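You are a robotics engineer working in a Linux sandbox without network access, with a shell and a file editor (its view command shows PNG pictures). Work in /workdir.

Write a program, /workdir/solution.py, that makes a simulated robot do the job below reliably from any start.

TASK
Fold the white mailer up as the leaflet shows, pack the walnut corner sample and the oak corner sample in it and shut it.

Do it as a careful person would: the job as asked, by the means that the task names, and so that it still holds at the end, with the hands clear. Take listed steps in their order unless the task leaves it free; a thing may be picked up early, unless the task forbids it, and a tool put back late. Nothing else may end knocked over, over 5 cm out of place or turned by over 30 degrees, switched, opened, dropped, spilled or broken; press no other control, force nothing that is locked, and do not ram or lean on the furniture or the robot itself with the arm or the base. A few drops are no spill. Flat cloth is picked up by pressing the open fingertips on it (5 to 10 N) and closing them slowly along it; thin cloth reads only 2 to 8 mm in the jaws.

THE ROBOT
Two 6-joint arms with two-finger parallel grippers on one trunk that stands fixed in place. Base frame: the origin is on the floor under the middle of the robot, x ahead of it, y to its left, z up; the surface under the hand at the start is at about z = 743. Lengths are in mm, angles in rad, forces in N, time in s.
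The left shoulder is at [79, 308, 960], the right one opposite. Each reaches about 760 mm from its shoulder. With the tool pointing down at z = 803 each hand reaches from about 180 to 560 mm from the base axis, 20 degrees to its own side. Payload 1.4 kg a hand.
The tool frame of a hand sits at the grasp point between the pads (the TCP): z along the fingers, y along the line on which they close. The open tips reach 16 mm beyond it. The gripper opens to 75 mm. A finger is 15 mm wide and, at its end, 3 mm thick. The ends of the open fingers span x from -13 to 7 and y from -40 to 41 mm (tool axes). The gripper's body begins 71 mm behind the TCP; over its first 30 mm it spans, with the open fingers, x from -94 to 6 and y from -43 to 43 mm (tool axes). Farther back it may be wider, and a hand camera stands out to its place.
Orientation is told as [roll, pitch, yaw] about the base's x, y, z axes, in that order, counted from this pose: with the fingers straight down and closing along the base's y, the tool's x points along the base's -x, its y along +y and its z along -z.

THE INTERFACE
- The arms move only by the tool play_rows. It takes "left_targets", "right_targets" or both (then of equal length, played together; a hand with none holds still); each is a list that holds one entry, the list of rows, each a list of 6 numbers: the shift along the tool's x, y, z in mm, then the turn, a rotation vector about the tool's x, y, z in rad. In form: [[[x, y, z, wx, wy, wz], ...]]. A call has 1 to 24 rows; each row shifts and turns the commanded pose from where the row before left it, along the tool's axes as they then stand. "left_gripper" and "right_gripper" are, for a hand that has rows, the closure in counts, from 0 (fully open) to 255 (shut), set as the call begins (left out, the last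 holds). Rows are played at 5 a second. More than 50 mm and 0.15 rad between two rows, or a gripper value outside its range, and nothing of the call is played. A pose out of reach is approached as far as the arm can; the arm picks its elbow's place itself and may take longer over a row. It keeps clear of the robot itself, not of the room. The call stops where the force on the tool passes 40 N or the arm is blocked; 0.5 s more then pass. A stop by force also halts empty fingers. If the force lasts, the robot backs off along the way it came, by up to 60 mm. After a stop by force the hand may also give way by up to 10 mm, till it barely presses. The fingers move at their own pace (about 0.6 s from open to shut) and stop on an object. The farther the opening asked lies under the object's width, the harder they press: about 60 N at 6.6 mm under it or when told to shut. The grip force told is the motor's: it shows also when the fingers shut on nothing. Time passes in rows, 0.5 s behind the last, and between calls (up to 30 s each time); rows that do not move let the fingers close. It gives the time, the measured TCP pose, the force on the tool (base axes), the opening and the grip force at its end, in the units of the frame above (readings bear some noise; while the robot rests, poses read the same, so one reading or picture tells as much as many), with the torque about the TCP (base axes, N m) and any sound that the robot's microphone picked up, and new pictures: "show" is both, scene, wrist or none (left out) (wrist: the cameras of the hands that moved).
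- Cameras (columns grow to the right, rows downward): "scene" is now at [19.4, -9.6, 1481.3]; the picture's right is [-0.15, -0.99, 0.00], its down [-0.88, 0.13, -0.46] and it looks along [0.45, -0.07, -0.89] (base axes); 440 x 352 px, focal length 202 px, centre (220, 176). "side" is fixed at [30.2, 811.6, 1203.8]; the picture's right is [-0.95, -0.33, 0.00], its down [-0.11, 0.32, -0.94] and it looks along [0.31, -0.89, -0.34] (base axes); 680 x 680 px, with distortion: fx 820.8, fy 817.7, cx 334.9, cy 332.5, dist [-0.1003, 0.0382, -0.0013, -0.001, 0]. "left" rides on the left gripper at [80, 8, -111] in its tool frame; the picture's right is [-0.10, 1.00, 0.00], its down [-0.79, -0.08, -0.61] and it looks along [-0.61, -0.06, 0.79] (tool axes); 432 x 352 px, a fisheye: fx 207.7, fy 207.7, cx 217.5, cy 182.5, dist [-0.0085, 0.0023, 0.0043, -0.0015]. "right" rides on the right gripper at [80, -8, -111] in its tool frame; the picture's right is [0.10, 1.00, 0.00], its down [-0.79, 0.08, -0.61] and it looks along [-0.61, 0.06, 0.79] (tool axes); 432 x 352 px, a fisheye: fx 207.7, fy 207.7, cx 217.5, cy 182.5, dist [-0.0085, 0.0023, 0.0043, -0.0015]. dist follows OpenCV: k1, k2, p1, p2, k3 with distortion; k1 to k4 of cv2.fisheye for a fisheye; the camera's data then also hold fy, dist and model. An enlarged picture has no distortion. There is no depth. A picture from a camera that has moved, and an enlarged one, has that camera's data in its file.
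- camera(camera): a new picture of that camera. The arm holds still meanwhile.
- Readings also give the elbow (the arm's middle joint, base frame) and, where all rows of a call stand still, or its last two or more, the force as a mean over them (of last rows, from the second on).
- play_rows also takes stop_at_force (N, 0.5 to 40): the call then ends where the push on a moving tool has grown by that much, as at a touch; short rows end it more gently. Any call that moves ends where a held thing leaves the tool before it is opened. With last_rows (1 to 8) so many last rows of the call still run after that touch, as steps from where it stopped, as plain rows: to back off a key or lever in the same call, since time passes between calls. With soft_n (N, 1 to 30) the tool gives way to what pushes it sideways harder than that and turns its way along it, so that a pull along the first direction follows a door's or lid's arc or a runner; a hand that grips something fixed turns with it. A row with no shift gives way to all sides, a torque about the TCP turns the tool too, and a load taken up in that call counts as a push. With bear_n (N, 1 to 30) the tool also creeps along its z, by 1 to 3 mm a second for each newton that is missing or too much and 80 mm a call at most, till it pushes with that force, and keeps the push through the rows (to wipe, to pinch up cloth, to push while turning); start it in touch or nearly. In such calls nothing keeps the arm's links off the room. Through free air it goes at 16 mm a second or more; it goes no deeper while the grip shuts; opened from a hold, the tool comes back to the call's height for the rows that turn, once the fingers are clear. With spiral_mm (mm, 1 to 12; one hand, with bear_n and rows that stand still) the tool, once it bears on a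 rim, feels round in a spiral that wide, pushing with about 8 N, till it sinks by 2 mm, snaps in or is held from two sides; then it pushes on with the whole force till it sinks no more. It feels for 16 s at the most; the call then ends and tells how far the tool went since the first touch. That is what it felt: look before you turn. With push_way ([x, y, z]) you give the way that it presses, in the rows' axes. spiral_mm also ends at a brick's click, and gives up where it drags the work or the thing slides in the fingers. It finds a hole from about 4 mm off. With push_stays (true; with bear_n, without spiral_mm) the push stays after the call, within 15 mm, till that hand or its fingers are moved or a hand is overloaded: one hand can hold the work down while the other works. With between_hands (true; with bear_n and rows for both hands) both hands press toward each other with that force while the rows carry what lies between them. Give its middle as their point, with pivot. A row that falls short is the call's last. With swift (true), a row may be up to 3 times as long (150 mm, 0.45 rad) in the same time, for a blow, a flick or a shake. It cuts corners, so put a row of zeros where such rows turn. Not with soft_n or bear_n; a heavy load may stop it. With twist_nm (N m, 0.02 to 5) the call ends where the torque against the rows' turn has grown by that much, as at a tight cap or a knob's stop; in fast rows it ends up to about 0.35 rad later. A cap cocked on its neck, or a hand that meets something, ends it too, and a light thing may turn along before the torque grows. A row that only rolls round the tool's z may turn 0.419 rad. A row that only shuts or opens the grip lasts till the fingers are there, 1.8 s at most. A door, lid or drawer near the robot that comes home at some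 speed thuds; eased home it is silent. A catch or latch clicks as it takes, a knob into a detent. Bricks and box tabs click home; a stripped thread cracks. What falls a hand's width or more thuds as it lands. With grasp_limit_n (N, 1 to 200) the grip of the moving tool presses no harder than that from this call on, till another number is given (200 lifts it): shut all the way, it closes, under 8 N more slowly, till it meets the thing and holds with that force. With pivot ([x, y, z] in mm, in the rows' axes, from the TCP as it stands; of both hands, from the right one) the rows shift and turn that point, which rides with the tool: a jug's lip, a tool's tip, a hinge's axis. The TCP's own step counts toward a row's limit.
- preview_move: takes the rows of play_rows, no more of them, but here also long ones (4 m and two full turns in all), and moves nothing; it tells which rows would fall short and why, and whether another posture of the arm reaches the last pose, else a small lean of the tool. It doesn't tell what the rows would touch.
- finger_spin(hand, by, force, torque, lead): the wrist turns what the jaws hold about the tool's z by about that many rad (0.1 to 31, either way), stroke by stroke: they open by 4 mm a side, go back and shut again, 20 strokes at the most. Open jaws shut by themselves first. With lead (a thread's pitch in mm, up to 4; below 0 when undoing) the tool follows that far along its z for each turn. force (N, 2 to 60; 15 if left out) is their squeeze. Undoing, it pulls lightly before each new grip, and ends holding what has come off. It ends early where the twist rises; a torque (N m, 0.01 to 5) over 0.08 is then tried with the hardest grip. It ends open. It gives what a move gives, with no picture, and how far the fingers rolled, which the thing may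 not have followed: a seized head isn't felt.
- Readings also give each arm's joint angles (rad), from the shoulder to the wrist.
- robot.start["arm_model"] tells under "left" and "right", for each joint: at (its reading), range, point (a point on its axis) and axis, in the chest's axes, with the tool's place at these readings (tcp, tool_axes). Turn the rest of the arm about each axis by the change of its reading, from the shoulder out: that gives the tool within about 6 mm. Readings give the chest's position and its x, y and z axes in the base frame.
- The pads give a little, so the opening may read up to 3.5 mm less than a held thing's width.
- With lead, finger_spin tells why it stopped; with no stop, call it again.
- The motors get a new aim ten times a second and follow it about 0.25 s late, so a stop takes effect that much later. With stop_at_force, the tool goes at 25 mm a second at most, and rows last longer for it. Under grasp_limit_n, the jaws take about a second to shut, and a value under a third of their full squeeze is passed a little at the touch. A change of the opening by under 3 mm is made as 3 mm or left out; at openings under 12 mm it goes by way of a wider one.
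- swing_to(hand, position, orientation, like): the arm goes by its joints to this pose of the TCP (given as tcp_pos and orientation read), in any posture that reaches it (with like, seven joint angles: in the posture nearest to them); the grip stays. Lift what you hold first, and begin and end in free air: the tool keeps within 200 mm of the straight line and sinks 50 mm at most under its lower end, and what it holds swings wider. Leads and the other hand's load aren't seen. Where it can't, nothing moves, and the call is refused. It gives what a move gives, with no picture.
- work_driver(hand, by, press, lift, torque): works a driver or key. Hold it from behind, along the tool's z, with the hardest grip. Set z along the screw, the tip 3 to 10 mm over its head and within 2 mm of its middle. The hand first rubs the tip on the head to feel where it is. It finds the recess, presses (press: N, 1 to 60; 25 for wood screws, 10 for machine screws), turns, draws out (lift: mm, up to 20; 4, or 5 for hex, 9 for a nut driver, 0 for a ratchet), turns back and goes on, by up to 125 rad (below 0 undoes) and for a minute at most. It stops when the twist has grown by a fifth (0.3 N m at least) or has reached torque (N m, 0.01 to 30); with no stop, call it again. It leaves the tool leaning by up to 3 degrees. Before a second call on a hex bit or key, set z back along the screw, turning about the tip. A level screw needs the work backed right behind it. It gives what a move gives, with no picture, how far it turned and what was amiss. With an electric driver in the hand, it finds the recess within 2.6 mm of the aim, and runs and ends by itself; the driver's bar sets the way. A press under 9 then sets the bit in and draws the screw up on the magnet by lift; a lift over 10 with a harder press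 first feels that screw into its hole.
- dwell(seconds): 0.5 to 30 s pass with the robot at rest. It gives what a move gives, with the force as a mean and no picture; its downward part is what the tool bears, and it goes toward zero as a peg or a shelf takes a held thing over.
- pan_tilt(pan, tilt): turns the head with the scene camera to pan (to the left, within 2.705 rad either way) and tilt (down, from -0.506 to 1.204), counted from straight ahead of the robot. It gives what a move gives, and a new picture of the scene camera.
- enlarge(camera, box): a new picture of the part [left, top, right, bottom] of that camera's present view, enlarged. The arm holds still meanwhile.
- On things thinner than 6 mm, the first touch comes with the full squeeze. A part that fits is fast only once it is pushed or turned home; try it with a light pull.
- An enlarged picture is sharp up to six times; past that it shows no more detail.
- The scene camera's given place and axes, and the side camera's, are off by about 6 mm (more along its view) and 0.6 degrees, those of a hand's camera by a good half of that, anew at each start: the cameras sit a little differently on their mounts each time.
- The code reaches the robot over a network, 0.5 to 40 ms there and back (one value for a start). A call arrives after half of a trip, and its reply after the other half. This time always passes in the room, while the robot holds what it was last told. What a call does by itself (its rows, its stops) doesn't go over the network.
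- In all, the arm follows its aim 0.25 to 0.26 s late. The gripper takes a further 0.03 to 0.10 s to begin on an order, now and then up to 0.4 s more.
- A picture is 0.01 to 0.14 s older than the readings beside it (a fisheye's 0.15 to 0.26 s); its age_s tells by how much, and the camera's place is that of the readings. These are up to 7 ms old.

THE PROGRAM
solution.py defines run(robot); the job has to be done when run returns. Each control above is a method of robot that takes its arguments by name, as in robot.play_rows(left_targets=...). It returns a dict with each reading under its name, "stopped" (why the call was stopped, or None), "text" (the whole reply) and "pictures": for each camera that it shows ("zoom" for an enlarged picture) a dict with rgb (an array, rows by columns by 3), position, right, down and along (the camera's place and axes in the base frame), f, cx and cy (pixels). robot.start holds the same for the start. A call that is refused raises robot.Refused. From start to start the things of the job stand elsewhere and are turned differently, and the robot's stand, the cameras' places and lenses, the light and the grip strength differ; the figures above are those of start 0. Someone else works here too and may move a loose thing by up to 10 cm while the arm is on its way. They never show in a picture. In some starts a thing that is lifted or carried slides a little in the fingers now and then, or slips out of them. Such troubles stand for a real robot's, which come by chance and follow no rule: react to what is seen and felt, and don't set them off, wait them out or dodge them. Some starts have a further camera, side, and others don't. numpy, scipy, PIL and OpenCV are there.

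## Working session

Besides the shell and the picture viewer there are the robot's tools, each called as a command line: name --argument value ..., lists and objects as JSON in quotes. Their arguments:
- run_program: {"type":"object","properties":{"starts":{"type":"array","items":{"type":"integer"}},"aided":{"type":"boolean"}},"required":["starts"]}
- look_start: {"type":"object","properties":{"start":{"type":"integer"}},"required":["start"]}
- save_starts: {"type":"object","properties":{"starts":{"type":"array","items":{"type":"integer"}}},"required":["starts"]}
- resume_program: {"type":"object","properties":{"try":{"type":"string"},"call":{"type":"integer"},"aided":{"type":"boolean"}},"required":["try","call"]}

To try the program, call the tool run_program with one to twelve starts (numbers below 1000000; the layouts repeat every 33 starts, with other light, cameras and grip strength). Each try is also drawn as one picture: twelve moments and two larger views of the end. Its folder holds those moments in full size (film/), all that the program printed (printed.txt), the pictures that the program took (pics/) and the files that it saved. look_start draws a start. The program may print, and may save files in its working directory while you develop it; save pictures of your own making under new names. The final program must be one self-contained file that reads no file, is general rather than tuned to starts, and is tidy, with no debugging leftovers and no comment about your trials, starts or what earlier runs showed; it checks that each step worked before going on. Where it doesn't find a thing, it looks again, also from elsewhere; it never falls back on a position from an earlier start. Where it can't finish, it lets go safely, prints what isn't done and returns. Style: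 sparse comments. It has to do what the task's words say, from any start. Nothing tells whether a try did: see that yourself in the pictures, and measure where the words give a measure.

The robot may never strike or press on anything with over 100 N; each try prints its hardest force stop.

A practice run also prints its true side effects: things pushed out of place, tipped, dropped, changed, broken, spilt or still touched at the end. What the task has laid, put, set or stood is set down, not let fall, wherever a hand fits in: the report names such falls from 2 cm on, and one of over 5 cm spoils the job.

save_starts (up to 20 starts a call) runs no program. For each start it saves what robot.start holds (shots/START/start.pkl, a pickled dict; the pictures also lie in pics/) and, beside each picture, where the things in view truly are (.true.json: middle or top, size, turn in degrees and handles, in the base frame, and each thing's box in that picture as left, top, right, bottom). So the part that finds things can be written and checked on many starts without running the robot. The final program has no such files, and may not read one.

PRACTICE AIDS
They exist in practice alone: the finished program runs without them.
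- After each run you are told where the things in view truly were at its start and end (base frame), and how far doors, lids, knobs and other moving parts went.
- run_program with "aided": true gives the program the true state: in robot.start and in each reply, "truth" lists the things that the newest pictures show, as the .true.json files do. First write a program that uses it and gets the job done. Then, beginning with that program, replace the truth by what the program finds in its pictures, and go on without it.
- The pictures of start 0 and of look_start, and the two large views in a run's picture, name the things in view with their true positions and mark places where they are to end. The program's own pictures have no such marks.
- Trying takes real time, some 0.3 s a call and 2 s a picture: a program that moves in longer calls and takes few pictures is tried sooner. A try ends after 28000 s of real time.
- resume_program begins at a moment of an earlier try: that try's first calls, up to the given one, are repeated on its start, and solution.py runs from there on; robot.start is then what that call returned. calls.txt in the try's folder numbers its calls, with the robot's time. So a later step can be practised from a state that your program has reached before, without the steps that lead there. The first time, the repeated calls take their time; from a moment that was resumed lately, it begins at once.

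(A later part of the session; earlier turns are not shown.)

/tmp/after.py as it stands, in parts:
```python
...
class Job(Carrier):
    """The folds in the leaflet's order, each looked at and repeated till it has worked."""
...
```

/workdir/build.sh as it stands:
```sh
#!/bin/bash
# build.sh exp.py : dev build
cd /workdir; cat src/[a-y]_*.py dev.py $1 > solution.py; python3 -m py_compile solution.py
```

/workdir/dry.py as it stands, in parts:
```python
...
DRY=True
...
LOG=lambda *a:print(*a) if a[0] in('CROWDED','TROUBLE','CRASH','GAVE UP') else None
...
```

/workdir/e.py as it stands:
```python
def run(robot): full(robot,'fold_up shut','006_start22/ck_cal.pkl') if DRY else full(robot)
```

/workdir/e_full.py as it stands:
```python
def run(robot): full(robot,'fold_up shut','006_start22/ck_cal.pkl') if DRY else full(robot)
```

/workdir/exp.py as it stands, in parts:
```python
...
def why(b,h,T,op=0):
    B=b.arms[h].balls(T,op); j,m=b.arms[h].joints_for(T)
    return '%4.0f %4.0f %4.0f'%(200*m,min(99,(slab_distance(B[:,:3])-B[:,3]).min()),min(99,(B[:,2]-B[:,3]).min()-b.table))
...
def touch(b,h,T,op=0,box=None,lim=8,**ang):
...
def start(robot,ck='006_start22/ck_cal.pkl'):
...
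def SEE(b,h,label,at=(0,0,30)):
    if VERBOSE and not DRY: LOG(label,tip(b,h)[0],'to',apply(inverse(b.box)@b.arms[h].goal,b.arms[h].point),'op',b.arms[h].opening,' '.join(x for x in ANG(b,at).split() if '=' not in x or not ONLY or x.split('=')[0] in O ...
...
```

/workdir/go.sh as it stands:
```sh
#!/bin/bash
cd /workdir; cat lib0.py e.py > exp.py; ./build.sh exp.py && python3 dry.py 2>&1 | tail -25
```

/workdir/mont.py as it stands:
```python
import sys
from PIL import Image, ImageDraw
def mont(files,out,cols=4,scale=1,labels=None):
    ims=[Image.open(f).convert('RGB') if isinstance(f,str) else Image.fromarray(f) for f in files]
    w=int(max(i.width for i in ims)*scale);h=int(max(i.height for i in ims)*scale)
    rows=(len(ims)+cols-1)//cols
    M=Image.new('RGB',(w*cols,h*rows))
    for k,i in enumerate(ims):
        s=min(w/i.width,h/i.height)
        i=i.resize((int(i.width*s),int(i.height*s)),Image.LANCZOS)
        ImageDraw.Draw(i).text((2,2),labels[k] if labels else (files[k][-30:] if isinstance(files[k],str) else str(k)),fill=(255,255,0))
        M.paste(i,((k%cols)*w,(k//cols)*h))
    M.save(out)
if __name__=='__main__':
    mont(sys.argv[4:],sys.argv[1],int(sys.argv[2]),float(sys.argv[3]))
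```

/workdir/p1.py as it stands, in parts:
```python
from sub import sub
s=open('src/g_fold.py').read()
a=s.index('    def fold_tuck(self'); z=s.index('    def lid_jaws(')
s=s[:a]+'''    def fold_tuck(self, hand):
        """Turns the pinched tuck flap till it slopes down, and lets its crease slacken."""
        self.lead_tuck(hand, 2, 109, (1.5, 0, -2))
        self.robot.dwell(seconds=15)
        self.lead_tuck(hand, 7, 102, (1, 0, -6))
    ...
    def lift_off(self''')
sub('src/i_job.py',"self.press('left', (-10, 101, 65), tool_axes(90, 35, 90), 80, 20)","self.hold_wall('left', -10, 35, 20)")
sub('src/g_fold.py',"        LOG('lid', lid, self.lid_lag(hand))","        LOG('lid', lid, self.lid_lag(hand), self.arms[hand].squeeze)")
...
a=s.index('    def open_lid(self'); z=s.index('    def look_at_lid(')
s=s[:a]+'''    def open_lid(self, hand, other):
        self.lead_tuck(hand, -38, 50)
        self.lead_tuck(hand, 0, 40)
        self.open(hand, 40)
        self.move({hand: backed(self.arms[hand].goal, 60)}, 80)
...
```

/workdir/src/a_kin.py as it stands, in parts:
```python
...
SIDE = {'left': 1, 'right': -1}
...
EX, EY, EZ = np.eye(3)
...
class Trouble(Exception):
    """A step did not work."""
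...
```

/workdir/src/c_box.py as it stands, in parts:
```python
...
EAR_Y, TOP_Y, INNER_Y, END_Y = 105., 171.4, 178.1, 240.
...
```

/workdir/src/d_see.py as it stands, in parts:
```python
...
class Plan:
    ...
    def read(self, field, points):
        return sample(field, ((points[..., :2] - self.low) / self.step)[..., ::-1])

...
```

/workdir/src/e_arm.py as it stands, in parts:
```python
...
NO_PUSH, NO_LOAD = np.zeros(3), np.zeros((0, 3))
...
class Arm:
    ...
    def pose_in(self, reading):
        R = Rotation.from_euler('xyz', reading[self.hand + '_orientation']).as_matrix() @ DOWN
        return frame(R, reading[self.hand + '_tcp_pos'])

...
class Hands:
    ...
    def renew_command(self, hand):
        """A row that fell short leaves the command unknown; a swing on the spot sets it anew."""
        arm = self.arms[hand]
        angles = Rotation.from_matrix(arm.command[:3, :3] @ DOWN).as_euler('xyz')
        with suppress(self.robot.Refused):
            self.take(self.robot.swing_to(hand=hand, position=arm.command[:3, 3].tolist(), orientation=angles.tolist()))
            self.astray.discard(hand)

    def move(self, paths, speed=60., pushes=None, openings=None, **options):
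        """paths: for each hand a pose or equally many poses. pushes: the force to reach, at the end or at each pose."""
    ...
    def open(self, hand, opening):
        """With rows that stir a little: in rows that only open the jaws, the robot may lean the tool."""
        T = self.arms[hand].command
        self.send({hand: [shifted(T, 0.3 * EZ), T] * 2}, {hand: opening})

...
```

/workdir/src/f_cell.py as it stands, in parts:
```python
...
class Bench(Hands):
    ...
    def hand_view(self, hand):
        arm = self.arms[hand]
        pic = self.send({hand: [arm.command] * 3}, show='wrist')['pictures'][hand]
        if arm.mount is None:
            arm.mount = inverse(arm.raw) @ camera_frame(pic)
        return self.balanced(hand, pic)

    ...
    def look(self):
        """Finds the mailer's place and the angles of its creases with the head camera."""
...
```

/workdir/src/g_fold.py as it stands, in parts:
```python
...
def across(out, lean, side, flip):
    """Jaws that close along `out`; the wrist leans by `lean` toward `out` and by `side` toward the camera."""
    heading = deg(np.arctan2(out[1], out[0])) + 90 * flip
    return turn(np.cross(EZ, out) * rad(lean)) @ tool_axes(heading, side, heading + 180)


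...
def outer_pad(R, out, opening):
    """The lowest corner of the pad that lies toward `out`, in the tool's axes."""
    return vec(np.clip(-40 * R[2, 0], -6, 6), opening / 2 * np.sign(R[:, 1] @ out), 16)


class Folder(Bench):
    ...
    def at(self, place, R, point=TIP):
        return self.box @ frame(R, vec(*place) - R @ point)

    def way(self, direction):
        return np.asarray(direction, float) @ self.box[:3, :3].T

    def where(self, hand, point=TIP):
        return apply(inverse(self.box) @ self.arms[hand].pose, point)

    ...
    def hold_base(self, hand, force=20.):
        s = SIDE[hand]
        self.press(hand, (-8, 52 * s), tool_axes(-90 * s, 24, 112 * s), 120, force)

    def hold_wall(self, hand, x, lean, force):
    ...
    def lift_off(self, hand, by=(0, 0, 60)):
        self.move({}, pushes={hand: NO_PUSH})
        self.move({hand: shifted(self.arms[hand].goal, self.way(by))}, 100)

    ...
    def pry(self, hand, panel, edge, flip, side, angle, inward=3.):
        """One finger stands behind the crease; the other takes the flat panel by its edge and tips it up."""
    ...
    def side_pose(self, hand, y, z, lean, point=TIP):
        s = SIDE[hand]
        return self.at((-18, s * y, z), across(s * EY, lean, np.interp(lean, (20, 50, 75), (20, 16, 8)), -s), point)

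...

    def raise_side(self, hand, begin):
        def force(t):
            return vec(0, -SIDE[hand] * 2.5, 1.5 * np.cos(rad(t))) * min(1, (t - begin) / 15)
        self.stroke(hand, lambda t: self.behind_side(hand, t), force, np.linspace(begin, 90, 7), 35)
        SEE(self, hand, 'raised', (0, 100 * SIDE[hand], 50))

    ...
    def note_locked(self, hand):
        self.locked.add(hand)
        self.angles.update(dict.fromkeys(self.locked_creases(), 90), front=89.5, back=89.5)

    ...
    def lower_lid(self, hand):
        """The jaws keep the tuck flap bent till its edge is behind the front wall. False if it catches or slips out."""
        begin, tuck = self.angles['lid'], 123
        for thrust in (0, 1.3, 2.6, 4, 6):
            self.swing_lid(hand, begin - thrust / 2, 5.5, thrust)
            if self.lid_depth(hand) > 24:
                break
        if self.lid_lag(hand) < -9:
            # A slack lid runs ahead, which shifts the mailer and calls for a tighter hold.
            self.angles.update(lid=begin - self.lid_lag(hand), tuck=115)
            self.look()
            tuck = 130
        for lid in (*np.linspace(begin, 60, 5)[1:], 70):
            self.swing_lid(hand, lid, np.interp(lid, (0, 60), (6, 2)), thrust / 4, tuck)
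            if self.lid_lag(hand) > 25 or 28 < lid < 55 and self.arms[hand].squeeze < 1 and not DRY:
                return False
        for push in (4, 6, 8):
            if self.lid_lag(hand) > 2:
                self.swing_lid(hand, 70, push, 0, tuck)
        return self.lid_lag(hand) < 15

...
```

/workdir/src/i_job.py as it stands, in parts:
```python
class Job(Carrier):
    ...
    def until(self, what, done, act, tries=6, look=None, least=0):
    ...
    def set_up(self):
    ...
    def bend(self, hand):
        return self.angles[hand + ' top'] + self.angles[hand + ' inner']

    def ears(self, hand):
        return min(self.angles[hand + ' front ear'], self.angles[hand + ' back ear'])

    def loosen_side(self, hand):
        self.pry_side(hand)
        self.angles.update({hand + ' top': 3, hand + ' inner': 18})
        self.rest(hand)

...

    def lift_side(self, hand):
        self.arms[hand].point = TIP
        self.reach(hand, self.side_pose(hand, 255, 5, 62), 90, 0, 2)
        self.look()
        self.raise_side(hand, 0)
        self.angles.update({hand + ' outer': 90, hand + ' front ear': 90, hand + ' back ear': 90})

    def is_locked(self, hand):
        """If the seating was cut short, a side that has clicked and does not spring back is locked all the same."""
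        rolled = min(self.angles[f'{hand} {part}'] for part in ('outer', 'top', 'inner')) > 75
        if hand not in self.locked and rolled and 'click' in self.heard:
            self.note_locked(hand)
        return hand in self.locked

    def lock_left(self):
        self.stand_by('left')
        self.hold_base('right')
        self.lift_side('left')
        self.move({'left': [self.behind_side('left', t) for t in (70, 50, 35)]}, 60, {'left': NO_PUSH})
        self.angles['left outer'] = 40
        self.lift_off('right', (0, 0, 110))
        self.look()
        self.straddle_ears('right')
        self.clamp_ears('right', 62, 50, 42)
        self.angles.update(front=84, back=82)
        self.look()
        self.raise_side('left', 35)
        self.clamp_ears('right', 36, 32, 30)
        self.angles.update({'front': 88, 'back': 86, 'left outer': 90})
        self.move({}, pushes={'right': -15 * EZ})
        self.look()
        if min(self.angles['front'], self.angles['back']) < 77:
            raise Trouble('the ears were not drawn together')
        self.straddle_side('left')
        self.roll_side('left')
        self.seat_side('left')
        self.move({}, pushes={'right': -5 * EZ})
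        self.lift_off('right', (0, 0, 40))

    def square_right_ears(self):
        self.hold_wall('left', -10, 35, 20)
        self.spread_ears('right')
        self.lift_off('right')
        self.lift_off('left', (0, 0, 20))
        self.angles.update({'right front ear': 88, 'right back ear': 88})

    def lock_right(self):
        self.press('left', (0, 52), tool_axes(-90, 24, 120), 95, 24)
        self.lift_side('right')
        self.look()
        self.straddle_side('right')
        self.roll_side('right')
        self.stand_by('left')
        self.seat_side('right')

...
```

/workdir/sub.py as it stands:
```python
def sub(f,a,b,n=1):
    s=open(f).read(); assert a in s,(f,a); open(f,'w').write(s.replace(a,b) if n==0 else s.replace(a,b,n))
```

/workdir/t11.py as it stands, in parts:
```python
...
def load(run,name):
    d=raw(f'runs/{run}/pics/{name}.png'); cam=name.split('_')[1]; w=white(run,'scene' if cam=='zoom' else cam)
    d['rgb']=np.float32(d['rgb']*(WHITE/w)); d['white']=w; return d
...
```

```bash
cd /workdir && cat > st496.py <<'EOF'
import glob,pickle,re,numpy as np
for d in sorted(glob.glob('runs/1[2-9]*_start*')):
    fs=sorted(glob.glob(d+'/fit_*.pkl'))
    if len(fs)<25: continue
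    out={}
    for f in fs:
        p=pickle.load(open(f,'rb')); st=str(p['stage'])
        for h in ('left','right'):
            for key,stage in (('a','loosen the front'),('b',f'lock the {h}')):
                if stage in st and (h,key) not in out:
                    fr=p['fresh']; a=p['found'][1]
                    out[h,key]=(sum(fr.get(h+k,np.nan) for k in (' top',' inner')),a[h+' top']+a[h+' inner'],fr.get(h+' outer',np.nan))
    log=open(d+'/log.txt').read()
    print(d[5:],*['%s%s %4.1f/%4.1f'%(h[0],k,*out.get((h,k),(np.nan,)*3)[:2]) for h in ('left','right') for k in 'ab'],log.count('side was not lifted'))
EOF
python3 st496.py | tail -50
```

```text
126_start19 la  nan/ nan lb  nan/ nan ra  nan/ nan rb  nan/ nan 0
128_start19 la  nan/ nan lb  nan/ nan ra  nan/ nan rb  nan/ nan 0
130_start19 la  nan/ nan lb  nan/ nan ra  nan/ nan rb  nan/ nan 0
132_start19 la  nan/ nan lb  nan/ nan ra  nan/ nan rb  nan/ nan 0
134_start0 la  nan/12.8 lb 14.5/12.3 ra 15.6/15.1 rb 16.4/16.1 0
134_start1 la  nan/14.6 lb 16.8/14.7 ra 12.7/10.5 rb 13.1/12.5 0
134_start19 la  nan/15.1 lb 15.3/15.7 ra 15.1/13.5 rb 15.3/16.4 0
134_start2 la  nan/15.2 lb 15.7/16.2 ra 15.2/15.2 rb 15.4/16.1 0
134_start21 la  nan/11.7 lb 13.1/11.4 ra 15.0/15.6 rb 16.4/16.8 0
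134_start23 la  nan/14.9 lb 15.6/15.0 ra 13.0/13.0 rb 13.9/15.1 0
134_start27 la  nan/13.2 lb 13.3/13.4 ra 15.8/14.7 rb 16.4/16.4 0
134_start3 la  nan/16.7 lb 16.6/16.7 ra 10.6/10.9 rb 11.2/12.9 0
138_start10 la  nan/12.1 lb 13.1/11.9 ra 11.8/11.2 rb 12.1/12.1 0
138_start15 la  nan/15.4 lb 16.2/15.3 ra 13.3/11.6 rb  nan/ nan 0
138_start27 la  nan/11.2 lb 11.3/ 3.5 ra 16.2/16.2 rb 17.3/17.7 0
138_start4 la  nan/14.5 lb 15.3/14.5 ra 11.2/10.4 rb 11.9/13.0 0
138_start5 la  nan/15.9 lb 16.9/14.9 ra 13.6/13.6 rb 14.4/15.4 0
138_start6 la  nan/15.5 lb 15.8/15.2 ra 15.2/15.4 rb 15.1/15.3 0
138_start7 la  nan/16.2 lb 17.1/15.6 ra 16.4/15.3 rb 17.6/17.9 0
138_start8 la  nan/15.2 lb 15.0/15.3 ra 16.5/15.6 rb 17.5/17.7 0
146_start45 la  nan/15.0 lb 15.2/15.3 ra 13.0/13.3 rb 13.3/13.8 0
146_start46 la  nan/12.9 lb 15.3/ 9.9 ra 12.2/ 9.5 rb 12.5/12.3 0
146_start50 la  nan/13.3 lb 14.5/13.3 ra 15.7/15.1 rb 16.8/17.6 0
146_start53 la  nan/14.4 lb 15.6/14.0 ra 15.0/14.7 rb 15.1/15.3 0
146_start55 la  nan/14.2 lb 14.9/13.6 ra 16.0/15.3 rb 15.8/16.4 0
146_start57 la  nan/12.5 lb 13.2/12.4 ra 16.9/16.3 rb 17.8/18.7 0
146_start59 la  nan/13.2 lb 15.3/14.5 ra 11.1/10.6 rb 11.6/12.3 0
146_start61 la  nan/16.3 lb 16.8/14.2 ra 12.5/12.7 rb 12.6/13.0 0
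146_start62 la  nan/17.4 lb 17.0/17.0 ra 11.1/11.7 rb 11.4/12.0 0
146_start63 la  nan/13.8 lb 13.7/14.0 ra 12.9/12.8 rb 13.4/13.3 0
146_start64 la  nan/13.7 lb 15.5/14.2 ra 15.5/15.9 rb 16.5/16.6 0
146_start65 la  nan/13.5 lb 15.0/13.4 ra 15.0/14.0 rb 15.4/16.4 0
148_start114 la  nan/14.3 lb 14.8/14.5 ra 12.9/12.9 rb 13.4/12.7 0
148_start122 la  nan/12.0 lb 13.5/11.1 ra 13.3/12.9 rb 13.7/13.1 0
160_start331 la  nan/10.1 lb 10.9/10.5 ra 15.8/15.9 rb 16.9/16.9 0
160_start333 la  nan/12.6 lb 13.1/13.6 ra 16.0/16.1 rb 16.5/17.6 0
160_start337 la  nan/12.7 lb 13.0/12.6 ra 11.4/12.3 rb 11.7/12.6 0
160_start341 la  nan/14.2 lb 15.1/14.0 ra 15.2/14.4 rb 15.4/16.1 0
160_start349 la  nan/12.3 lb 13.0/12.0 ra 13.2/12.7 rb 13.5/13.1 0
160_start350 la  nan/11.1 lb 12.8/11.8 ra 16.2/16.0 rb 16.3/16.8 0
160_start352 la  nan/15.1 lb 16.1/15.0 ra 14.7/14.1 rb 15.6/15.9 0
160_start354 la  nan/10.1 lb 11.3/10.8 ra 16.7/16.2 rb 17.4/17.9 0
160_start355 la  nan/15.3 lb 15.4/14.5 ra 14.7/14.5 rb 15.0/15.4 0
160_start356 la  nan/12.0 lb 15.2/12.7 ra 17.1/18.7 rb 18.3/18.3 0
160_start358 la  nan/10.9 lb 12.5/ 3.2 ra 13.2/12.8 rb 13.0/12.8 0
160_start361 la  nan/15.0 lb 15.4/14.8 ra 11.3/12.1 rb 11.9/12.6 0
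162_start396 la  nan/12.9 lb 14.1/10.9 ra 11.9/11.3 rb 12.1/12.4 0
162_start399 la  nan/14.8 lb 15.1/14.7 ra 14.9/14.5 rb 15.0/15.3 0
162_start419 la  nan/16.3 lb 17.2/16.9 ra 13.3/13.9 rb 14.1/14.5 0
162_start452 la  nan/12.6 lb 12.9/12.3 ra 15.7/14.7 rb 16.7/17.3 0
```

```bash
cd /workdir && cp e_full.py e.py && ./go.sh 2>&1 | tail -3; sed -n 120,200p lib0.py | cut -c1-260
```

```text
CMD slab 21 left ['run:2675', 'full:2655', 'fold_up:2383', 'until:2162', 'attempt:2147', 'lock_left:2339', 'roll_side:1583']
TIGHT ['close_lid:2420', 'pinch_tuck:1694', 'pinch:1492'] left relax [-2. -4.  1.] gap 266 [ 85.  73. 222.]
dry ok
    r=_send(b,poses,*a,**k)
    if not DRY:
        st=[f.name for f in traceback.extract_stack()[-5:-1]]
        for h in poses: A=b.arms[h]; LAGS.append((Spy.n,h,st,A.aim.copy(),A.way.copy(),A.lag.copy(),A.push.copy(),A.lead.copy(),A.joints.copy(),A.force.copy(),A.opening))
        pickle.dump(LAGS,open('lags.pkl','wb'))
    return r
Hands.send=_spy_send
def STAGE(b,what): b.stage=what; LOG('STAGE',what); DRY or CHECK(b,Spy.n)
def RELAXED(b,h,T,P):
    w=deg(turn_vector((inverse(T)@P)[:3,:3]))
    if np.linalg.norm(w)>6 and getattr(RELAXED,'n',0)<Spy.n-5: RELAXED.n=Spy.n; LOG('RELAXED',h,w.round(),[f.name for f in traceback.extract_stack()[-6:-2]])
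def full(robot,steps='set_up fold_up fill shut',ck=None):
    b=start(robot,ck) if ck else Job(Spy(robot))
    try:
        for f in steps.split(): getattr(b,f)()
        LOG('DONE')
    except Trouble as e: LOG('GAVE UP',e)
    except Exception: LOG('CRASH',traceback.format_exc()[-900:])
    FINAL(b)
def FINAL(b):
    if DRY or not Spy.truth: return
    T=Spy.truth; z=T['white mailer']['centre'][2]
    LOG('FINAL',*[f"{k}={T[k].get('now')}@{T[k]['centre'][2]-z:.0f}" for k in T if k in NAMES and NAMES[k] in('lid','tuck','left wing','right wing','back')],*[f"{k[:3]}@{T[k]['centre'][2]-z:.0f}" for k in T if 'sample' in k])
def again(robot,steps):
    full(robot,steps,find_ck(robot))
def find_ck(robot):
    import glob
    for d in sorted(glob.glob('/workdir/runs/*'))[::-1]:
        try: calls=[l.split() for l in open(d+'/calls.txt')]
        except OSError: continue
        for c in calls[::-1]:
            if c[0].isdigit() and abs(float(c[1])-robot.start['time'])<.35 and glob.glob(f'{d}/ck_{c[0]}.pkl'):
                A=pickle.load(open(f'{d}/ck_{c[0]}.pkl','rb'))[1]['arms']
                if 'left_tcp_pos' not in robot.start or all(np.linalg.norm(A[h]['raw'][:3,3]-robot.start[h+'_tcp_pos'])<3 for h in SIDE): LOG('FROM',d,c[0]); return f'{d[14:]}/ck_{c[0]}.pkl'
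```

```bash
cd /workdir && cat > e.py <<'EOF'
def run(robot):
    if DRY: return
    b=Job(Spy(robot)); b.set_up(); b.look()
    for hand in ('right','left'):
        b.until(f'loosen the {hand} side', lambda: b.bend(hand) > 9, lambda: b.loosen_side(hand))
    LOG('END')
EOF
./go.sh 2>&1 | tail -1
```

```text
dry ok
```

run_program --starts '[496]' --aided true

```text
start 496: the program ran to its end; ended at 321 s after 190 calls; force stops 0; side effects: none; picture: runs/193_start496/film.png
truly, at the start (base frame, mm): white mailer middle [389.0, 83.0, 745.0], turned -73.0 degrees; walnut corner sample middle [482.0, 456.0, 753.0], turned 146.0 degrees; white mailer inside top [393.0, 84.0, 746.0], turned -73.0 degrees; oak corner sample middle [506.0, -196.0, 753.0], turned 76.0 degrees; white mailer left wall top middle [339.0, 250.0, 745.0], turned to -0.0 degrees (shut 90.0, open 0.0); white mailer left outer wall middle [349.0, 217.0, 745.0], turned to 0.0 degrees (shut 90.0, open 0.0); white mailer left inner wall middle [329.0, 283.0, 745.0], turned to -0.0 degrees (shut 90.0, open 0.0); white mailer left back ear middle [443.0, 239.0, 745.0], turned to 0.0 degrees (shut 90.0, open 0.0); white mailer left front ear middle [258.0, 184.0, 745.0], turned to -0.0 degrees (shut 90.0, open 0.0); white mailer back wall middle [483.0, 111.0, 745.0], turned to 0.0 degrees (shut 90.0, open 0.0); white mailer front wall middle [295.0, 55.0, 745.0], turned to 0.0 degrees (shut 90.0, open 0.0); white mailer left lid wing middle [542.0, 254.0, 745.0], turned to 0.0 degrees (shut 90.0, open 0.0); white mailer lid middle [575.0, 138.0, 745.0], turned to -0.0 degrees (shut 90.0, open 0.0); packing work board middle [528.0, 20.0, 739.0], turned -73.0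 degrees; white mailer right outer wall middle [429.0, -52.0, 745.0], turned to 0.0 degrees (shut 90.0, open 0.0); white mailer right back ear middle [520.0, -19.0, 745.0], turned to 0.0 degrees (shut 90.0, open 0.0)
truly, at the end (base frame, mm): white mailer middle [390.0, 93.0, 745.0], turned -83.0 degrees; walnut corner sample middle [482.0, 456.0, 753.0], turned 146.0 degrees; white mailer inside top [394.0, 93.0, 746.0], turned -83.0 degrees; oak corner sample middle [544.0, -320.0, 753.0], turned 61.0 degrees; shirt mount middle [212.0, 703.0, 742.0], turned -76.0 degrees; white mailer left inner wall middle [363.0, 300.0, 751.0], turned to 10.6 degrees (shut 90.0, open 0.0); white mailer left wall top middle [367.0, 266.0, 745.0], turned to 0.5 degrees (shut 90.0, open 0.0); white mailer left front ear middle [276.0, 214.0, 745.0], turned to 0.0 degrees (shut 90.0, open 0.0); white mailer left outer wall middle [372.0, 232.0, 745.0], turned to -0.0 degrees (shut 90.0, open 0.0); white mailer right inner wall middle [417.0, -113.0, 753.0], turned to 16.2 degrees (shut 90.0, open 0.0); white mailer right front ear middle [311.0, -53.0, 745.0], turned to 0.0 degrees (shut 90.0, open 0.0); white mailer right wall top middle [412.0, -80.0, 745.0], turned to -0.5 degrees (shut 90.0, open 0.0); white mailer left back ear middle [468.0, 239.0, 745.0], turned to 0.0 degrees (shut 90.0, open 0.0); white mailer right outer wall middle [408.0, -46.0, 745.0], turned to 0.1 degrees (shut 90.0, open 0.0)
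truly, parts that move: white mailer left wall top turns from 90 (shut) to 0 (open) degrees: -0 at the start, -0.1 to 13.4 on the way, 0.5 at the end; white mailer left outer wall turns from 90 (shut) to 0 (open) degrees: 0 at the start, -0.1 to 0 on the way, -0 at the end; white mailer left inner wall turns from 90 (shut) to 0 (open) degrees: -0 at the start, -0.1 to 33.7 on the way, 10.6 at the end; white mailer left back ear turns from 90 (shut) to 0 (open) degrees: 0 at the start, 0 to 0 on the way, 0 at the end; white mailer left front ear turns from 90 (shut) to 0 (open) degrees: -0 at the start, -0 to -0 on the way, 0 at the end; white mailer back wall turns from 90 (shut) to 0 (open) degrees: 0 at the start, 0 to 0 on the way, -0 at the end; white mailer front wall turns from 90 (shut) to 0 (open) degrees: 0 at the start, 0 to 0 on the way, 0 at the end; white mailer left lid wing turns from 90 (shut) to 0 (open) degrees: 0 at the start, 0 to 0 on the way, 0 at the end
```

```bash
cd /workdir && cut -c1-260 runs/193_start496/log.txt | tail -22; ls runs/193_start496/ck_* | tail -3; cat > e_496.py <<'EOF'
ONLY=['Rinner','Router','Rtop','Rfe','Rbe']
def adopt(robot,ck,n):
    b=start(robot,ck); Spy.n=n
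    r=b.robot.dwell(seconds=.5)
    for h,a in b.arms.items():
        a.command=a.pose_in(r); a.read(r); b.renew_command(h); a.aim,a.lead,a.push=a.joints.copy(),np.zeros(6),NO_PUSH
    return b
EOF
cp e_496.py e.py; CK=$(ls runs/193_start496/ck_* | sort -t_ -k3 -n | tail -1); cat >> e.py <<EOF
def run(robot):
    if DRY: return
    print(robot.start['text'][:1500])
    b=adopt(robot,'${CK#runs/}',495)
    LOG(b.where('right'),b.where('left'))
    b.angles.update({'left outer':90,'left top':90,'left inner':90,'front':88,'back':86,'right front ear':88,'right back ear':88,'left front ear':90,'left back ear':90}); b.note_locked('left')
    b.look()
    LOG(b.where('right'),b.where('left'))
    LOG(ANG(b,(0,-200,0)))
    b.hand_view('right')
EOF
./go.sh 2>&1 | tail -1
```

```text
[81] sample [ 536.8 -322.   752.6] 60.0 0.66 0.98 6865
[82] sample [479.9 454.1 752.6] 144.5 0.65 0.97 7844
[82] STAGE slide the mailer within reach
[82] slide 4 4 [-1.  1.  0.]
[112] blank [386.4  90.7 754.1] 7.03 0.86 283
[132] cal left [0.9 1.5 1.1 1.  1.3 0.8 0.6 0.8 0.9 0.9] [ -1.6   5.4   7.3  -1.6 -15.7 -10.8  -7.3  13.3   0.2 -48.8  30.6  26.6   0.    1.6   2.7   6.2  -0.3   0.2  -0.9   1.5  -0.2   0. ]
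[153] cal right [1.6 1.8 1.1 3.  2.6 2.  2.2 2.  2.6 1.5] [ -10.7    5.5   -0.8   -1.7  -12.7   -8.    -5.6   19.6   -7.8 -107.    -8.2  -39.3   -2.6   -3.5   -0.5    2.4    2.7    2.6   -2.    -2.3    7.5   -1.2]
[155] look (1,-0,0) q95
[155] STAGE loosen the right side
[164] toe 0.43
[164] toe 0.43
[166] pry [ 0.5  0.  -2. ] 65.0 6.5
[166] RELAXED right [-1. -6.  0.] ['pry_side', 'pry', 'move', '<genexpr>']
[167] tilted 57.0
[171] look (0,2,0) q96 Rinner=12
[171] STAGE loosen the left side
[183] toe 0.05
[183] toe 0.05
[185] pry [1.2 0.5 0.6] 66.1 6.7
[186] tilted 63.6
[190] look (-0,0,-0) q95 Linner=9
[190] END
runs/193_start496/ck_190.pkl
runs/193_start496/ck_55.pkl
runs/193_start496/ck_82.pkl
dry ok
```

resume_program --try "192_start496" --call 495 --aided true

```text
start 496: the program ran to its end; ended at 832 s after 6 calls; force stops 0; side effects: sample mailer is still touched; picture: runs/194_start496/film.png
truly, at the start (base frame, mm): white mailer middle [389.0, 83.0, 745.0], turned -73.0 degrees; walnut corner sample middle [482.0, 456.0, 753.0], turned 146.0 degrees; white mailer inside top [393.0, 84.0, 746.0], turned -73.0 degrees; oak corner sample middle [506.0, -196.0, 753.0], turned 76.0 degrees; white mailer left wall top middle [339.0, 250.0, 745.0], turned to -0.0 degrees (shut 90.0, open 0.0); white mailer left outer wall middle [349.0, 217.0, 745.0], turned to 0.0 degrees (shut 90.0, open 0.0); white mailer left inner wall middle [329.0, 283.0, 745.0], turned to -0.0 degrees (shut 90.0, open 0.0); white mailer left back ear middle [443.0, 239.0, 745.0], turned to 0.0 degrees (shut 90.0, open 0.0); white mailer left front ear middle [258.0, 184.0, 745.0], turned to -0.0 degrees (shut 90.0, open 0.0); white mailer back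 wall middle [483.0, 111.0, 745.0], turned to 0.0 degrees (shut 90.0, open 0.0); white mailer front wall middle [295.0, 55.0, 745.0], turned to 0.0 degrees (shut 90.0, open 0.0); white mailer left lid wing middle [542.0, 254.0, 745.0], turned to 0.0 degrees (shut 90.0, open 0.0); white mailer lid middle [575.0, 138.0, 745.0], turned to -0.0 degrees (shut 90.0, open 0.0); packing work board middle [528.0, 20.0, 739.0], turned -73.0 degrees; white mailer right outer wall middle [429.0, -52.0, 745.0], turned to 0.0 degrees (shut 90.0, open 0.0); white mailer right back ear middle [520.0, -19.0, 745.0], turned to 0.0 degrees (shut 90.0, open 0.0)
truly, at the end (base frame, mm): white mailer middle [394.0, 86.0, 745.0], turned -82.0 degrees; walnut corner sample middle [483.0, 456.0, 753.0], turned 146.0 degrees; white mailer inside top [398.0, 86.0, 746.0], turned -82.0 degrees; oak corner sample middle [543.0, -318.0, 753.0], turned 61.0 degrees; white mailer left inner wall middle [381.0, 186.0, 777.0], turned to 86.5 degrees (shut 90.0, open 0.0); white mailer left outer wall middle [380.0, 194.0, 777.0], turned to 89.6 degrees (shut 90.0, open 0.0); white mailer left front ear middle [344.0, 185.0, 775.0], turned to 89.6 degrees (shut 90.0, open 0.0); white mailer right inner wall middle [422.0, -121.0, 752.0], turned to 10.7 degrees (shut 90.0, open 0.0); white mailer left back ear middle [417.0, 195.0, 776.0], turned to 89.6 degrees (shut 90.0, open 0.0); white mailer left wall top middle [380.0, 190.0, 808.0], turned to 92.9 degrees (shut 90.0, open 0.0); white mailer front wall middle [328.0, 77.0, 776.0], turned to 90.1 degrees (shut 90.0, open 0.0); white mailer back wall middle [461.0, 95.0, 777.0], turned to 88.0 degrees (shut 90.0, open 0.0); white mailer right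 wall top middle [417.0, -87.0, 745.0], turned to 0.8 degrees (shut 90.0, open 0.0); white mailer right outer wall middle [413.0, -53.0, 745.0], turned to 0.5 degrees (shut 90.0, open 0.0); white mailer lid middle [465.0, 95.0, 873.0], turned to -0.7 degrees (shut 90.0, open 0.0); white mailer left lid wing middle [450.0, 215.0, 874.0], turned to -1.6 degrees (shut 90.0, open 0.0)
truly, parts that move: white mailer left wall top turns from 90 (shut) to 0 (open) degrees: -0 at the start, -0.2 to 99.2 on the way, 92.9 at the end; white mailer left outer wall turns from 90 (shut) to 0 (open) degrees: 0 at the start, -0.1 to 90.5 on the way, 89.6 at the end; white mailer left inner wall turns from 90 (shut) to 0 (open) degrees: -0 at the start, -0 to 113.8 on the way, 86.5 at the end; white mailer left back ear turns from 90 (shut) to 0 (open) degrees: 0 at the start, -9.6 to 134 on the way, 89.6 at the end; white mailer left front ear turns from 90 (shut) to 0 (open) degrees: -0 at the start, -7.8 to 114.2 on the way, 89.6 at the end; white mailer back wall turns from 90 (shut) to 0 (open) degrees: 0 at the start, 0 to 88 on the way, 88 at the end; white mailer front wall turns from 90 (shut) to 0 (open) degrees: 0 at the start, 0 to 138.6 on the way, 90.1 at the end; white mailer left lid wing turns from 90 (shut) to 0 (open) degrees: 0 at the start, -10.6 to 35.8 on the way, -1.6 at the end
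3.70 times; it has an f, cx and cy of its own
```

```bash
cd /workdir && cut -c1-300 runs/194_start496/log.txt | tail; ls runs/194_start496/pics; python3 mont.py m.png 1 2 $(ls runs/194_start496/pics/*right.png | tail -1); sed -n '/    def move(/,/    def miss/p' src/e_arm.py; sed -n '/    def send(/,/    def move/p' src/e_arm.py
```

```text
[498] [ -15.  -263.     1.1] [ 2.3 44.7  3.1]
[499] look (5,-8,0) q92 back=87 Rfe=85 Rbe=91 Rinner=9
[499] [ -20.6 -255.4    1.1] [-3.  52.2  3.1]
[500] (394,86,8) t0 back=88 front=90 Lbe=90 Lfe=90 Linner=86 Lwing=-2 Louter=90 Ltop=93 lid=-1 Rinner=11 Rtop=1
549_zoom.json
549_zoom.png
553_zoom.json
553_zoom.png
554_zoom.json
554_zoom.png
555_right.json
555_right.png
    def move(self, paths, speed=60., pushes=None, openings=None, **options):
        """paths: for each hand a pose or equally many poses. pushes: the force to reach, at the end or at each pose."""
        pushes = pushes or {}
        paths = {h: [self.arms[h].goal] + (list(p) if np.ndim(p) == 3 else [p]) for h, p in paths.items()}
        count = max([2] + [len(p) for p in paths.values()])
        for hand in {**(openings or {}), **pushes}:
            paths.setdefault(hand, [self.arms[hand].goal] * count)
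        marks = []
        for k in range(count - 1):
            length = max(span(p[k], p[k + 1]) for p in paths.values())
            n = max(int(np.ceil(length / (speed / 5) - 0.01)), 3 if pushes and count == 2 else 1)
            marks += [(k, (i + 1) / n) for i in range(n)]
        poses = {}
        for hand, p in paths.items():
            arm = self.arms[hand]
            path = (self.reachable(hand, blend(p[k], p[k + 1], t, TIP), False) for k, t in marks)
            push = np.asarray(pushes.get(hand, arm.push), float)
            push = np.r_[[arm.push], push] if push.ndim == 2 else np.linspace(arm.push, push, count)
            poses[hand] = [arm.step_to(T, (1 - t) * push[k] + t * push[k + 1]) for T, (k, t) in zip(path, marks)]
        return self.send(poses, openings, **options)

    def settle(self, *hands, within=1.5, tries=4):
        """In free air: brings the fingertips to their aim."""
        self.send({h: [self.arms[h].command] for h in hands})
        for _ in range(tries):
            for h in hands:
                self.arms[h].learn_friction()
            hands = [h for h in hands if self.miss(h) > within]
            if not hands:
                break
            self.send({h: [self.arms[h].trim()] * 2 for h in hands})

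    def miss(self, hand):
    def send(self, poses, openings=None, **options):
        for hand, mm in (openings or {}).items():
            options[hand + '_gripper'] = int(np.clip(round(255 * (1 - mm / 75)), 0, 255))
        while True:
            fine = self.within_row_limits(poses)
            for hand, path in fine.items():
                steps = [inverse(A) @ B for A, B in zip(path, path[1:25])]
                options[hand + '_targets'] = [[np.r_[D[:3, 3], turn_vector(D[:3, :3])].tolist() for D in steps]]
            reply = self.robot.play_rows(**options)
            stop, done = reply['stopped'] or '', len(steps)
            wanted = {hand: [arm.command] for hand, arm in self.arms.items()}
            for hand, arm in self.arms.items():
                arm.command = arm.pose_in(reply) if stop else fine[hand][done] if hand in fine else arm.command
            self.take(reply)
            self.astray = set() if stop else self.astray | set(fine) if shortfall(reply) else self.astray
            # Card that only brushes both fingers counts as held, and its leaving ends the call.
            if 'left the tool' in stop and not len(self.load):
                done = min(done, max(1, int(re.search(r'row (\d+)', stop + ' row 1').group(1)) - 1))
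                left = {hand: path[done:done + 1] + path[done:] for hand, path in fine.items()}
                poses = {hand: left.get(hand) or wanted[hand] * max(map(len, left.values())) for hand in SIDE}
            elif stop or shortfall(reply) > 1.5:
                for arm in self.arms.values():
                    arm.aim, arm.lead, arm.push = arm.joints.copy(), np.zeros(6), NO_PUSH
                raise Trouble('a move was cut short')
            else:
                poses = {hand: path[done + 1:] for hand, path in fine.items()}
                if not any(poses.values()):
                    return reply

    def renew_command(self, hand):
        """A row that fell short leaves the command unknown; a swing on the spot sets it anew."""
        arm = self.arms[hand]
        angles = Rotation.from_matrix(arm.command[:3, :3] @ DOWN).as_euler('xyz')
        with suppress(self.robot.Refused):
            self.take(self.robot.swing_to(hand=hand, position=arm.command[:3, 3].tolist(), orientation=angles.tolist()))
            self.astray.discard(hand)

    def move(self, paths, speed=60., pushes=None, openings=None, **options):
```

View /workdir/m.png

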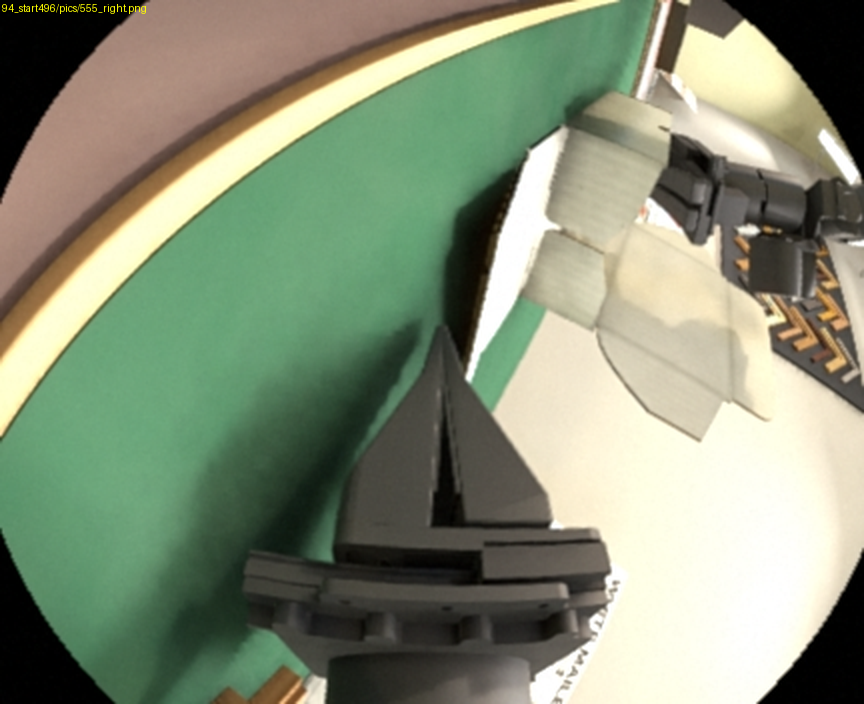

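```bash
cd /workdir && cat > e.py <<'EOF'
def run(robot):
    b=start(robot,'193_start496/ck_190.pkl')
    for st in (dict(front=89,back=88),dict(front=76,back=72)):
      b.angles.update(st); e=88 if st['front']>80 else 68
      b.angles.update({f'{h} {w} ear':e for h in SIDE for w in ('front','back')})
      for hand in SIDE:
        s=SIDE[hand]; out=s*EY
        for side,x in ((0,-10),(20,-18),(28,-25)):
            R=across(out,3,side,-s); pad=outer_pad(R,out,75); heel=pad*(1,-66/75,1)
            for t in (0,30,36,42):
                T=b.at((x,s*(END_Y-66),0),across(out,-t,side,-s),heel)
                print(st['back'],hand,side,t,why(b,hand,T,64),' '.join(w for w in touch(b,hand,T,64,lim=6).replace(' ear','ear').split() if not w.startswith('tip')))
EOF
./go.sh 2>&1 | tail -50
```

```text
72 left 0 0  186   86   81 
72 left 0 30  131   94   64 arm/lid:-8 arm/tuck:6 fing/Lfrontear:1 fing/Lbackear:-1 palm/Lbackear:3 palm/Lwing:5 arm/Lwing:-7
72 left 0 36  113   96   57 arm/lid:-10 fing/Lfrontear:-1 fing/Lbackear:-1 palm/Lbackear:0 palm/Lwing:4 arm/Lwing:0
72 left 0 42   93   97   51 palm/back:2 palm/lid:3 arm/lid:-12 fing/Lfrontear:-0 fing/Lbackear:-1 palm/Lbackear:-1 palm/Lwing:3
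72 left 20 0  129   44   77 
72 left 20 30  169   50   62 fing/Lfrontear:-1 palm/Lfrontear:4 fing/Lbackear:1
72 left 20 36  172   52   56 fing/Lfrontear:-1 palm/Lfrontear:-1 fing/Lbackear:0
72 left 20 42  154   53   49 fing/Lfrontear:-1 palm/Lfrontear:-1 fing/Lbackear:-0
72 left 28 0   92   25   59 
72 left 28 30  133   30   59 fing/Lfrontear:-1 palm/Lfrontear:4
72 left 28 36  146   31   53 fing/Lfrontear:-1 palm/Lfrontear:0
72 left 28 42  143   32   47 fing/Lfrontear:-1 palm/Lfrontear:-0
72 right 0 0  114   99   82 
72 right 0 30   19   99   64 arm/lid:-6 fing/Rfrontear:1 fing/Rbackear:-1 palm/Rbackear:3 palm/Rwing:5 arm/Rwing:-4
72 right 0 36  -11   99   57 arm/lid:-8 fing/Rfrontear:-1 fing/Rbackear:-1 palm/Rbackear:0 palm/Rwing:4 arm/Rwing:5
72 right 0 42  -50   99   51 palm/back:2 palm/lid:3 arm/lid:-10 fing/Rfrontear:-0 fing/Rbackear:-1 palm/Rbackear:-1 palm/Rwing:3
72 right 20 0  230   94   77 
72 right 20 30  141   88   62 fing/Rfrontear:-1 palm/Rfrontear:4 fing/Rbackear:1
72 right 20 36  117   87   56 fing/Rfrontear:-1 palm/Rfrontear:-1 fing/Rbackear:0
72 right 20 42   91   85   49 fing/Rfrontear:-1 palm/Rfrontear:-1 fing/Rbackear:-0
72 right 28 0  196   75   59 
72 right 28 30  174   70   59 fing/Rfrontear:-1 palm/Rfrontear:4
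72 right 28 36  156   69   53 fing/Rfrontear:-1 palm/Rfrontear:0
72 right 28 42  139   68   47 fing/Rfrontear:-1 palm/Rfrontear:-0
dry ok
```

```bash
cd /workdir && cat go.sh; sed -i 's/for st in (dict(front=89,back=88),dict(front=76,back=72))/for st in (dict(front=89,back=88),)/; s/((0,-10),(20,-18),(28,-25))/((20,-18),(28,-25))/' e.py; ./go.sh | tail -17; grep -h -A7 "STAGE lock the left" runs/16[02]_start*/log.txt | grep -o "look.*" | awk 'NR%1==0' | grep -o "Louter=[0-9-]*" | sort | uniq -c | tr '\n' ' '
```

```text
#!/bin/bash
cd /workdir; cat lib0.py e.py > exp.py; ./build.sh exp.py && python3 dry.py 2>&1 | tail -25
88 left 20 0  129   44   77 
88 left 20 30  169   50   62 fing/Lfrontear:3
88 left 20 36  172   52   56 fing/Lfrontear:-1 fing/Lbackear:-1
88 left 20 42  154   53   49 fing/Lfrontear:-1 palm/Lfrontear:-0 fing/Lbackear:-1
88 left 28 0   92   25   59 
88 left 28 30  133   30   59 fing/Lfrontear:2
88 left 28 36  146   31   53 fing/Lfrontear:-1
88 left 28 42  143   32   47 palm/front:1 fing/Lfrontear:-1 palm/Lfrontear:-1 fing/Lbackear:-0
88 right 20 0  230   94   77 
88 right 20 30  141   88   62 fing/Rfrontear:3
88 right 20 36  117   87   56 fing/Rfrontear:-1 fing/Rbackear:-1
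88 right 20 42   91   85   49 fing/Rfrontear:-1 palm/Rfrontear:-0 fing/Rbackear:-1
88 right 28 0  196   75   59 
88 right 28 30  174   70   59 fing/Rfrontear:2
88 right 28 36  156   69   53 fing/Rfrontear:-1
88 right 28 42  139   68   47 palm/front:1 fing/Rfrontear:-1 palm/Rfrontear:-1 fing/Rbackear:-0
dry ok
      2 Louter=32       4 Louter=33       2 Louter=34       1 Louter=35       5 Louter=36       3 Louter=37       1 Louter=83       1 Louter=85       1 Louter=86       3 Louter=87 
```

```bash
cd /workdir && cp -r src src_192 && python3 - <<'EOF'
from sub import sub
sub('src/g_fold.py','''        s = SIDE[hand]
        self.pry(hand, hand + ' inner', (-10, END_Y * s), -s, 0, 42)
''','''        s, clear_of_lid = SIDE[hand], (22, 38) if self.angles['back'] > 45 else (0, 42)
        self.pry(hand, hand + ' inner', (-10, END_Y * s), -s, *clear_of_lid)
''')
sub('src/g_fold.py','''    def raise_side(self, hand, begin):
''','''    def slip_under_side(self, hand):
        """The fingertips slide on the mat, as the gap under the side's edge is hardly higher than they are."""
        self.move({hand: self.side_pose(hand, 252, 2, 62)}, 20, {hand: -5 * EZ})
        SEE(self, hand, 'on mat', (0, 200 * SIDE[hand], 0))
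        self.move({hand: self.side_pose(hand, 222, 2, 62)}, 30, {hand: self.way((0, -2.5 * SIDE[hand], -5))})
        SEE(self, hand, 'under', (0, 200 * SIDE[hand], 0))

    def raise_side(self, hand, begin):
''')
sub('src/i_job.py','''        self.look()
        self.raise_side(hand, 0)
''','''        self.look()
        self.slip_under_side(hand)
        self.raise_side(hand, 0)
''')
sub('src/i_job.py','''    def lift_side(self, hand):
''','''    def ready_side(self, hand):
        """A side that has been pressed flat again is loosened anew."""
        for step in (self.rest, lambda: self.loosen_side(hand)):
            if 2 * self.angles[hand + ' outer'] + self.bend(hand) < 8:
                step()
                self.look()

    def lift_side(self, hand):
''')
sub('src/i_job.py','''    def lock_left(self):
''','''    def lock_left(self):
        self.ready_side('left')
''')
sub('src/i_job.py','''        self.lift_off('right', (0, 0, 110))
        self.look()
''','''        self.lift_off('right', (0, 0, 110))
        self.look()
        if self.angles['left outer'] < 10:
            raise Trouble('the side was not lifted')
''')
sub('src/i_job.py','''    def lock_right(self):
''','''    def lock_right(self):
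        self.ready_side('right')
        if self.ears('right') < 72 and self.angles['right outer'] < 10:
            self.square_right_ears()
            self.look()
''')
EOF
cp e_496.py e.py; cat >> e.py <<'EOF'
def run(robot):
    global VERBOSE
    if DRY: return
    b=adopt(robot,'193_start496/ck_190.pkl',649)
    b.angles.update({'left outer':90,'left top':90,'left inner':90,'front':88,'back':86,'right front ear':78,'right back ear':88,'left front ear':90,'left back ear':90}); b.note_locked('left')
    b.look()
    VERBOSE=True
    b.until('lock the right side', lambda: b.is_locked('right'), b.lock_right, 2)
    LOG('END')
EOF
./go.sh | tail -1; for r in 138_start27 160_start358; do grep -B6 -A6 "STAGE lock the left" runs/$r/log.txt | cut -c1-150; echo; done
```

```text
dry ok
[335] look (-0,0,-0) q94 !Linner=11
[351] look (-1,0,-0) q93 front=74 back=68 Lfe=72 Lbe=72 Rinner=13 !Linner=11
[351] STAGE turn the right ears in
[363] look (-0,0,-0) q93 !Linner=11
[370] RELAXED right [-11.   2.   0.] ['turn_ears', 'fold_ear', 'reach', 'travel']
[379] look (0,-0,0) q94
[379] STAGE lock the left side
[393] look (0,-0,0) q92 !Linner=11
[399] look (-1,-0,0) q94 Lfe=71 Lbe=72 Louter=46 !Linner=13
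[412] look (1,0,-0) q89 front=80 back=76 Louter=39 Rfe=97 Rbe=89 !Rbe=97 !Linner=13
[418] look (1,-1,-0) q93 Lfe=81 Lbe=84 Linner=12 Rfe=112 Rinner=15 !Rfe=120 !Rbe=114 !Lfe=90
[427] STOPPED stopped in row 3 (left hand): the held thing left the tool; the comman [1.0, -1.0, 0.6] [-1.2, -0.6, 1.9]
[437] TEXT heard: click, click

[383] STAGE turn the left ears in
[386] look (3,0,0) q86 front=70 back=73 Linner=0 !Linner=12
[393] look (-0,-0,-0) q86 !Linner=12
[393] STAGE turn the right ears in
[405] look (1,1,-0) q85 Rinner=5 !Rinner=12 !Linner=12
[421] look (-0,-1,0) q84 back=70 Rfe=72 !Rinner=12
[421] STAGE lock the left side
[437] look (-2,-0,0) q87 !Linner=12
[443] look (-1,-0,-0) q88 Lfe=73 Lbe=74 Louter=36 Linner=13
[455] look (-2,0,0) q84 front=81 Louter=33 Linner=17 Rfe=82 !Rfe=91 !Rbe=98
[461] look (1,-1,-0) q91 Lfe=78 Lbe=83 Linner=12 Rfe=91 !Rfe=107 !Rbe=115 !Lfe=90 !Lbe=89
[470] STOPPED stopped in row 4 (left hand): the held thing left the tool; the comman [0.0, -0.3, 0.5] [-0.9, 0.7, 2.1]
[478] TEXT heard: click, click
```

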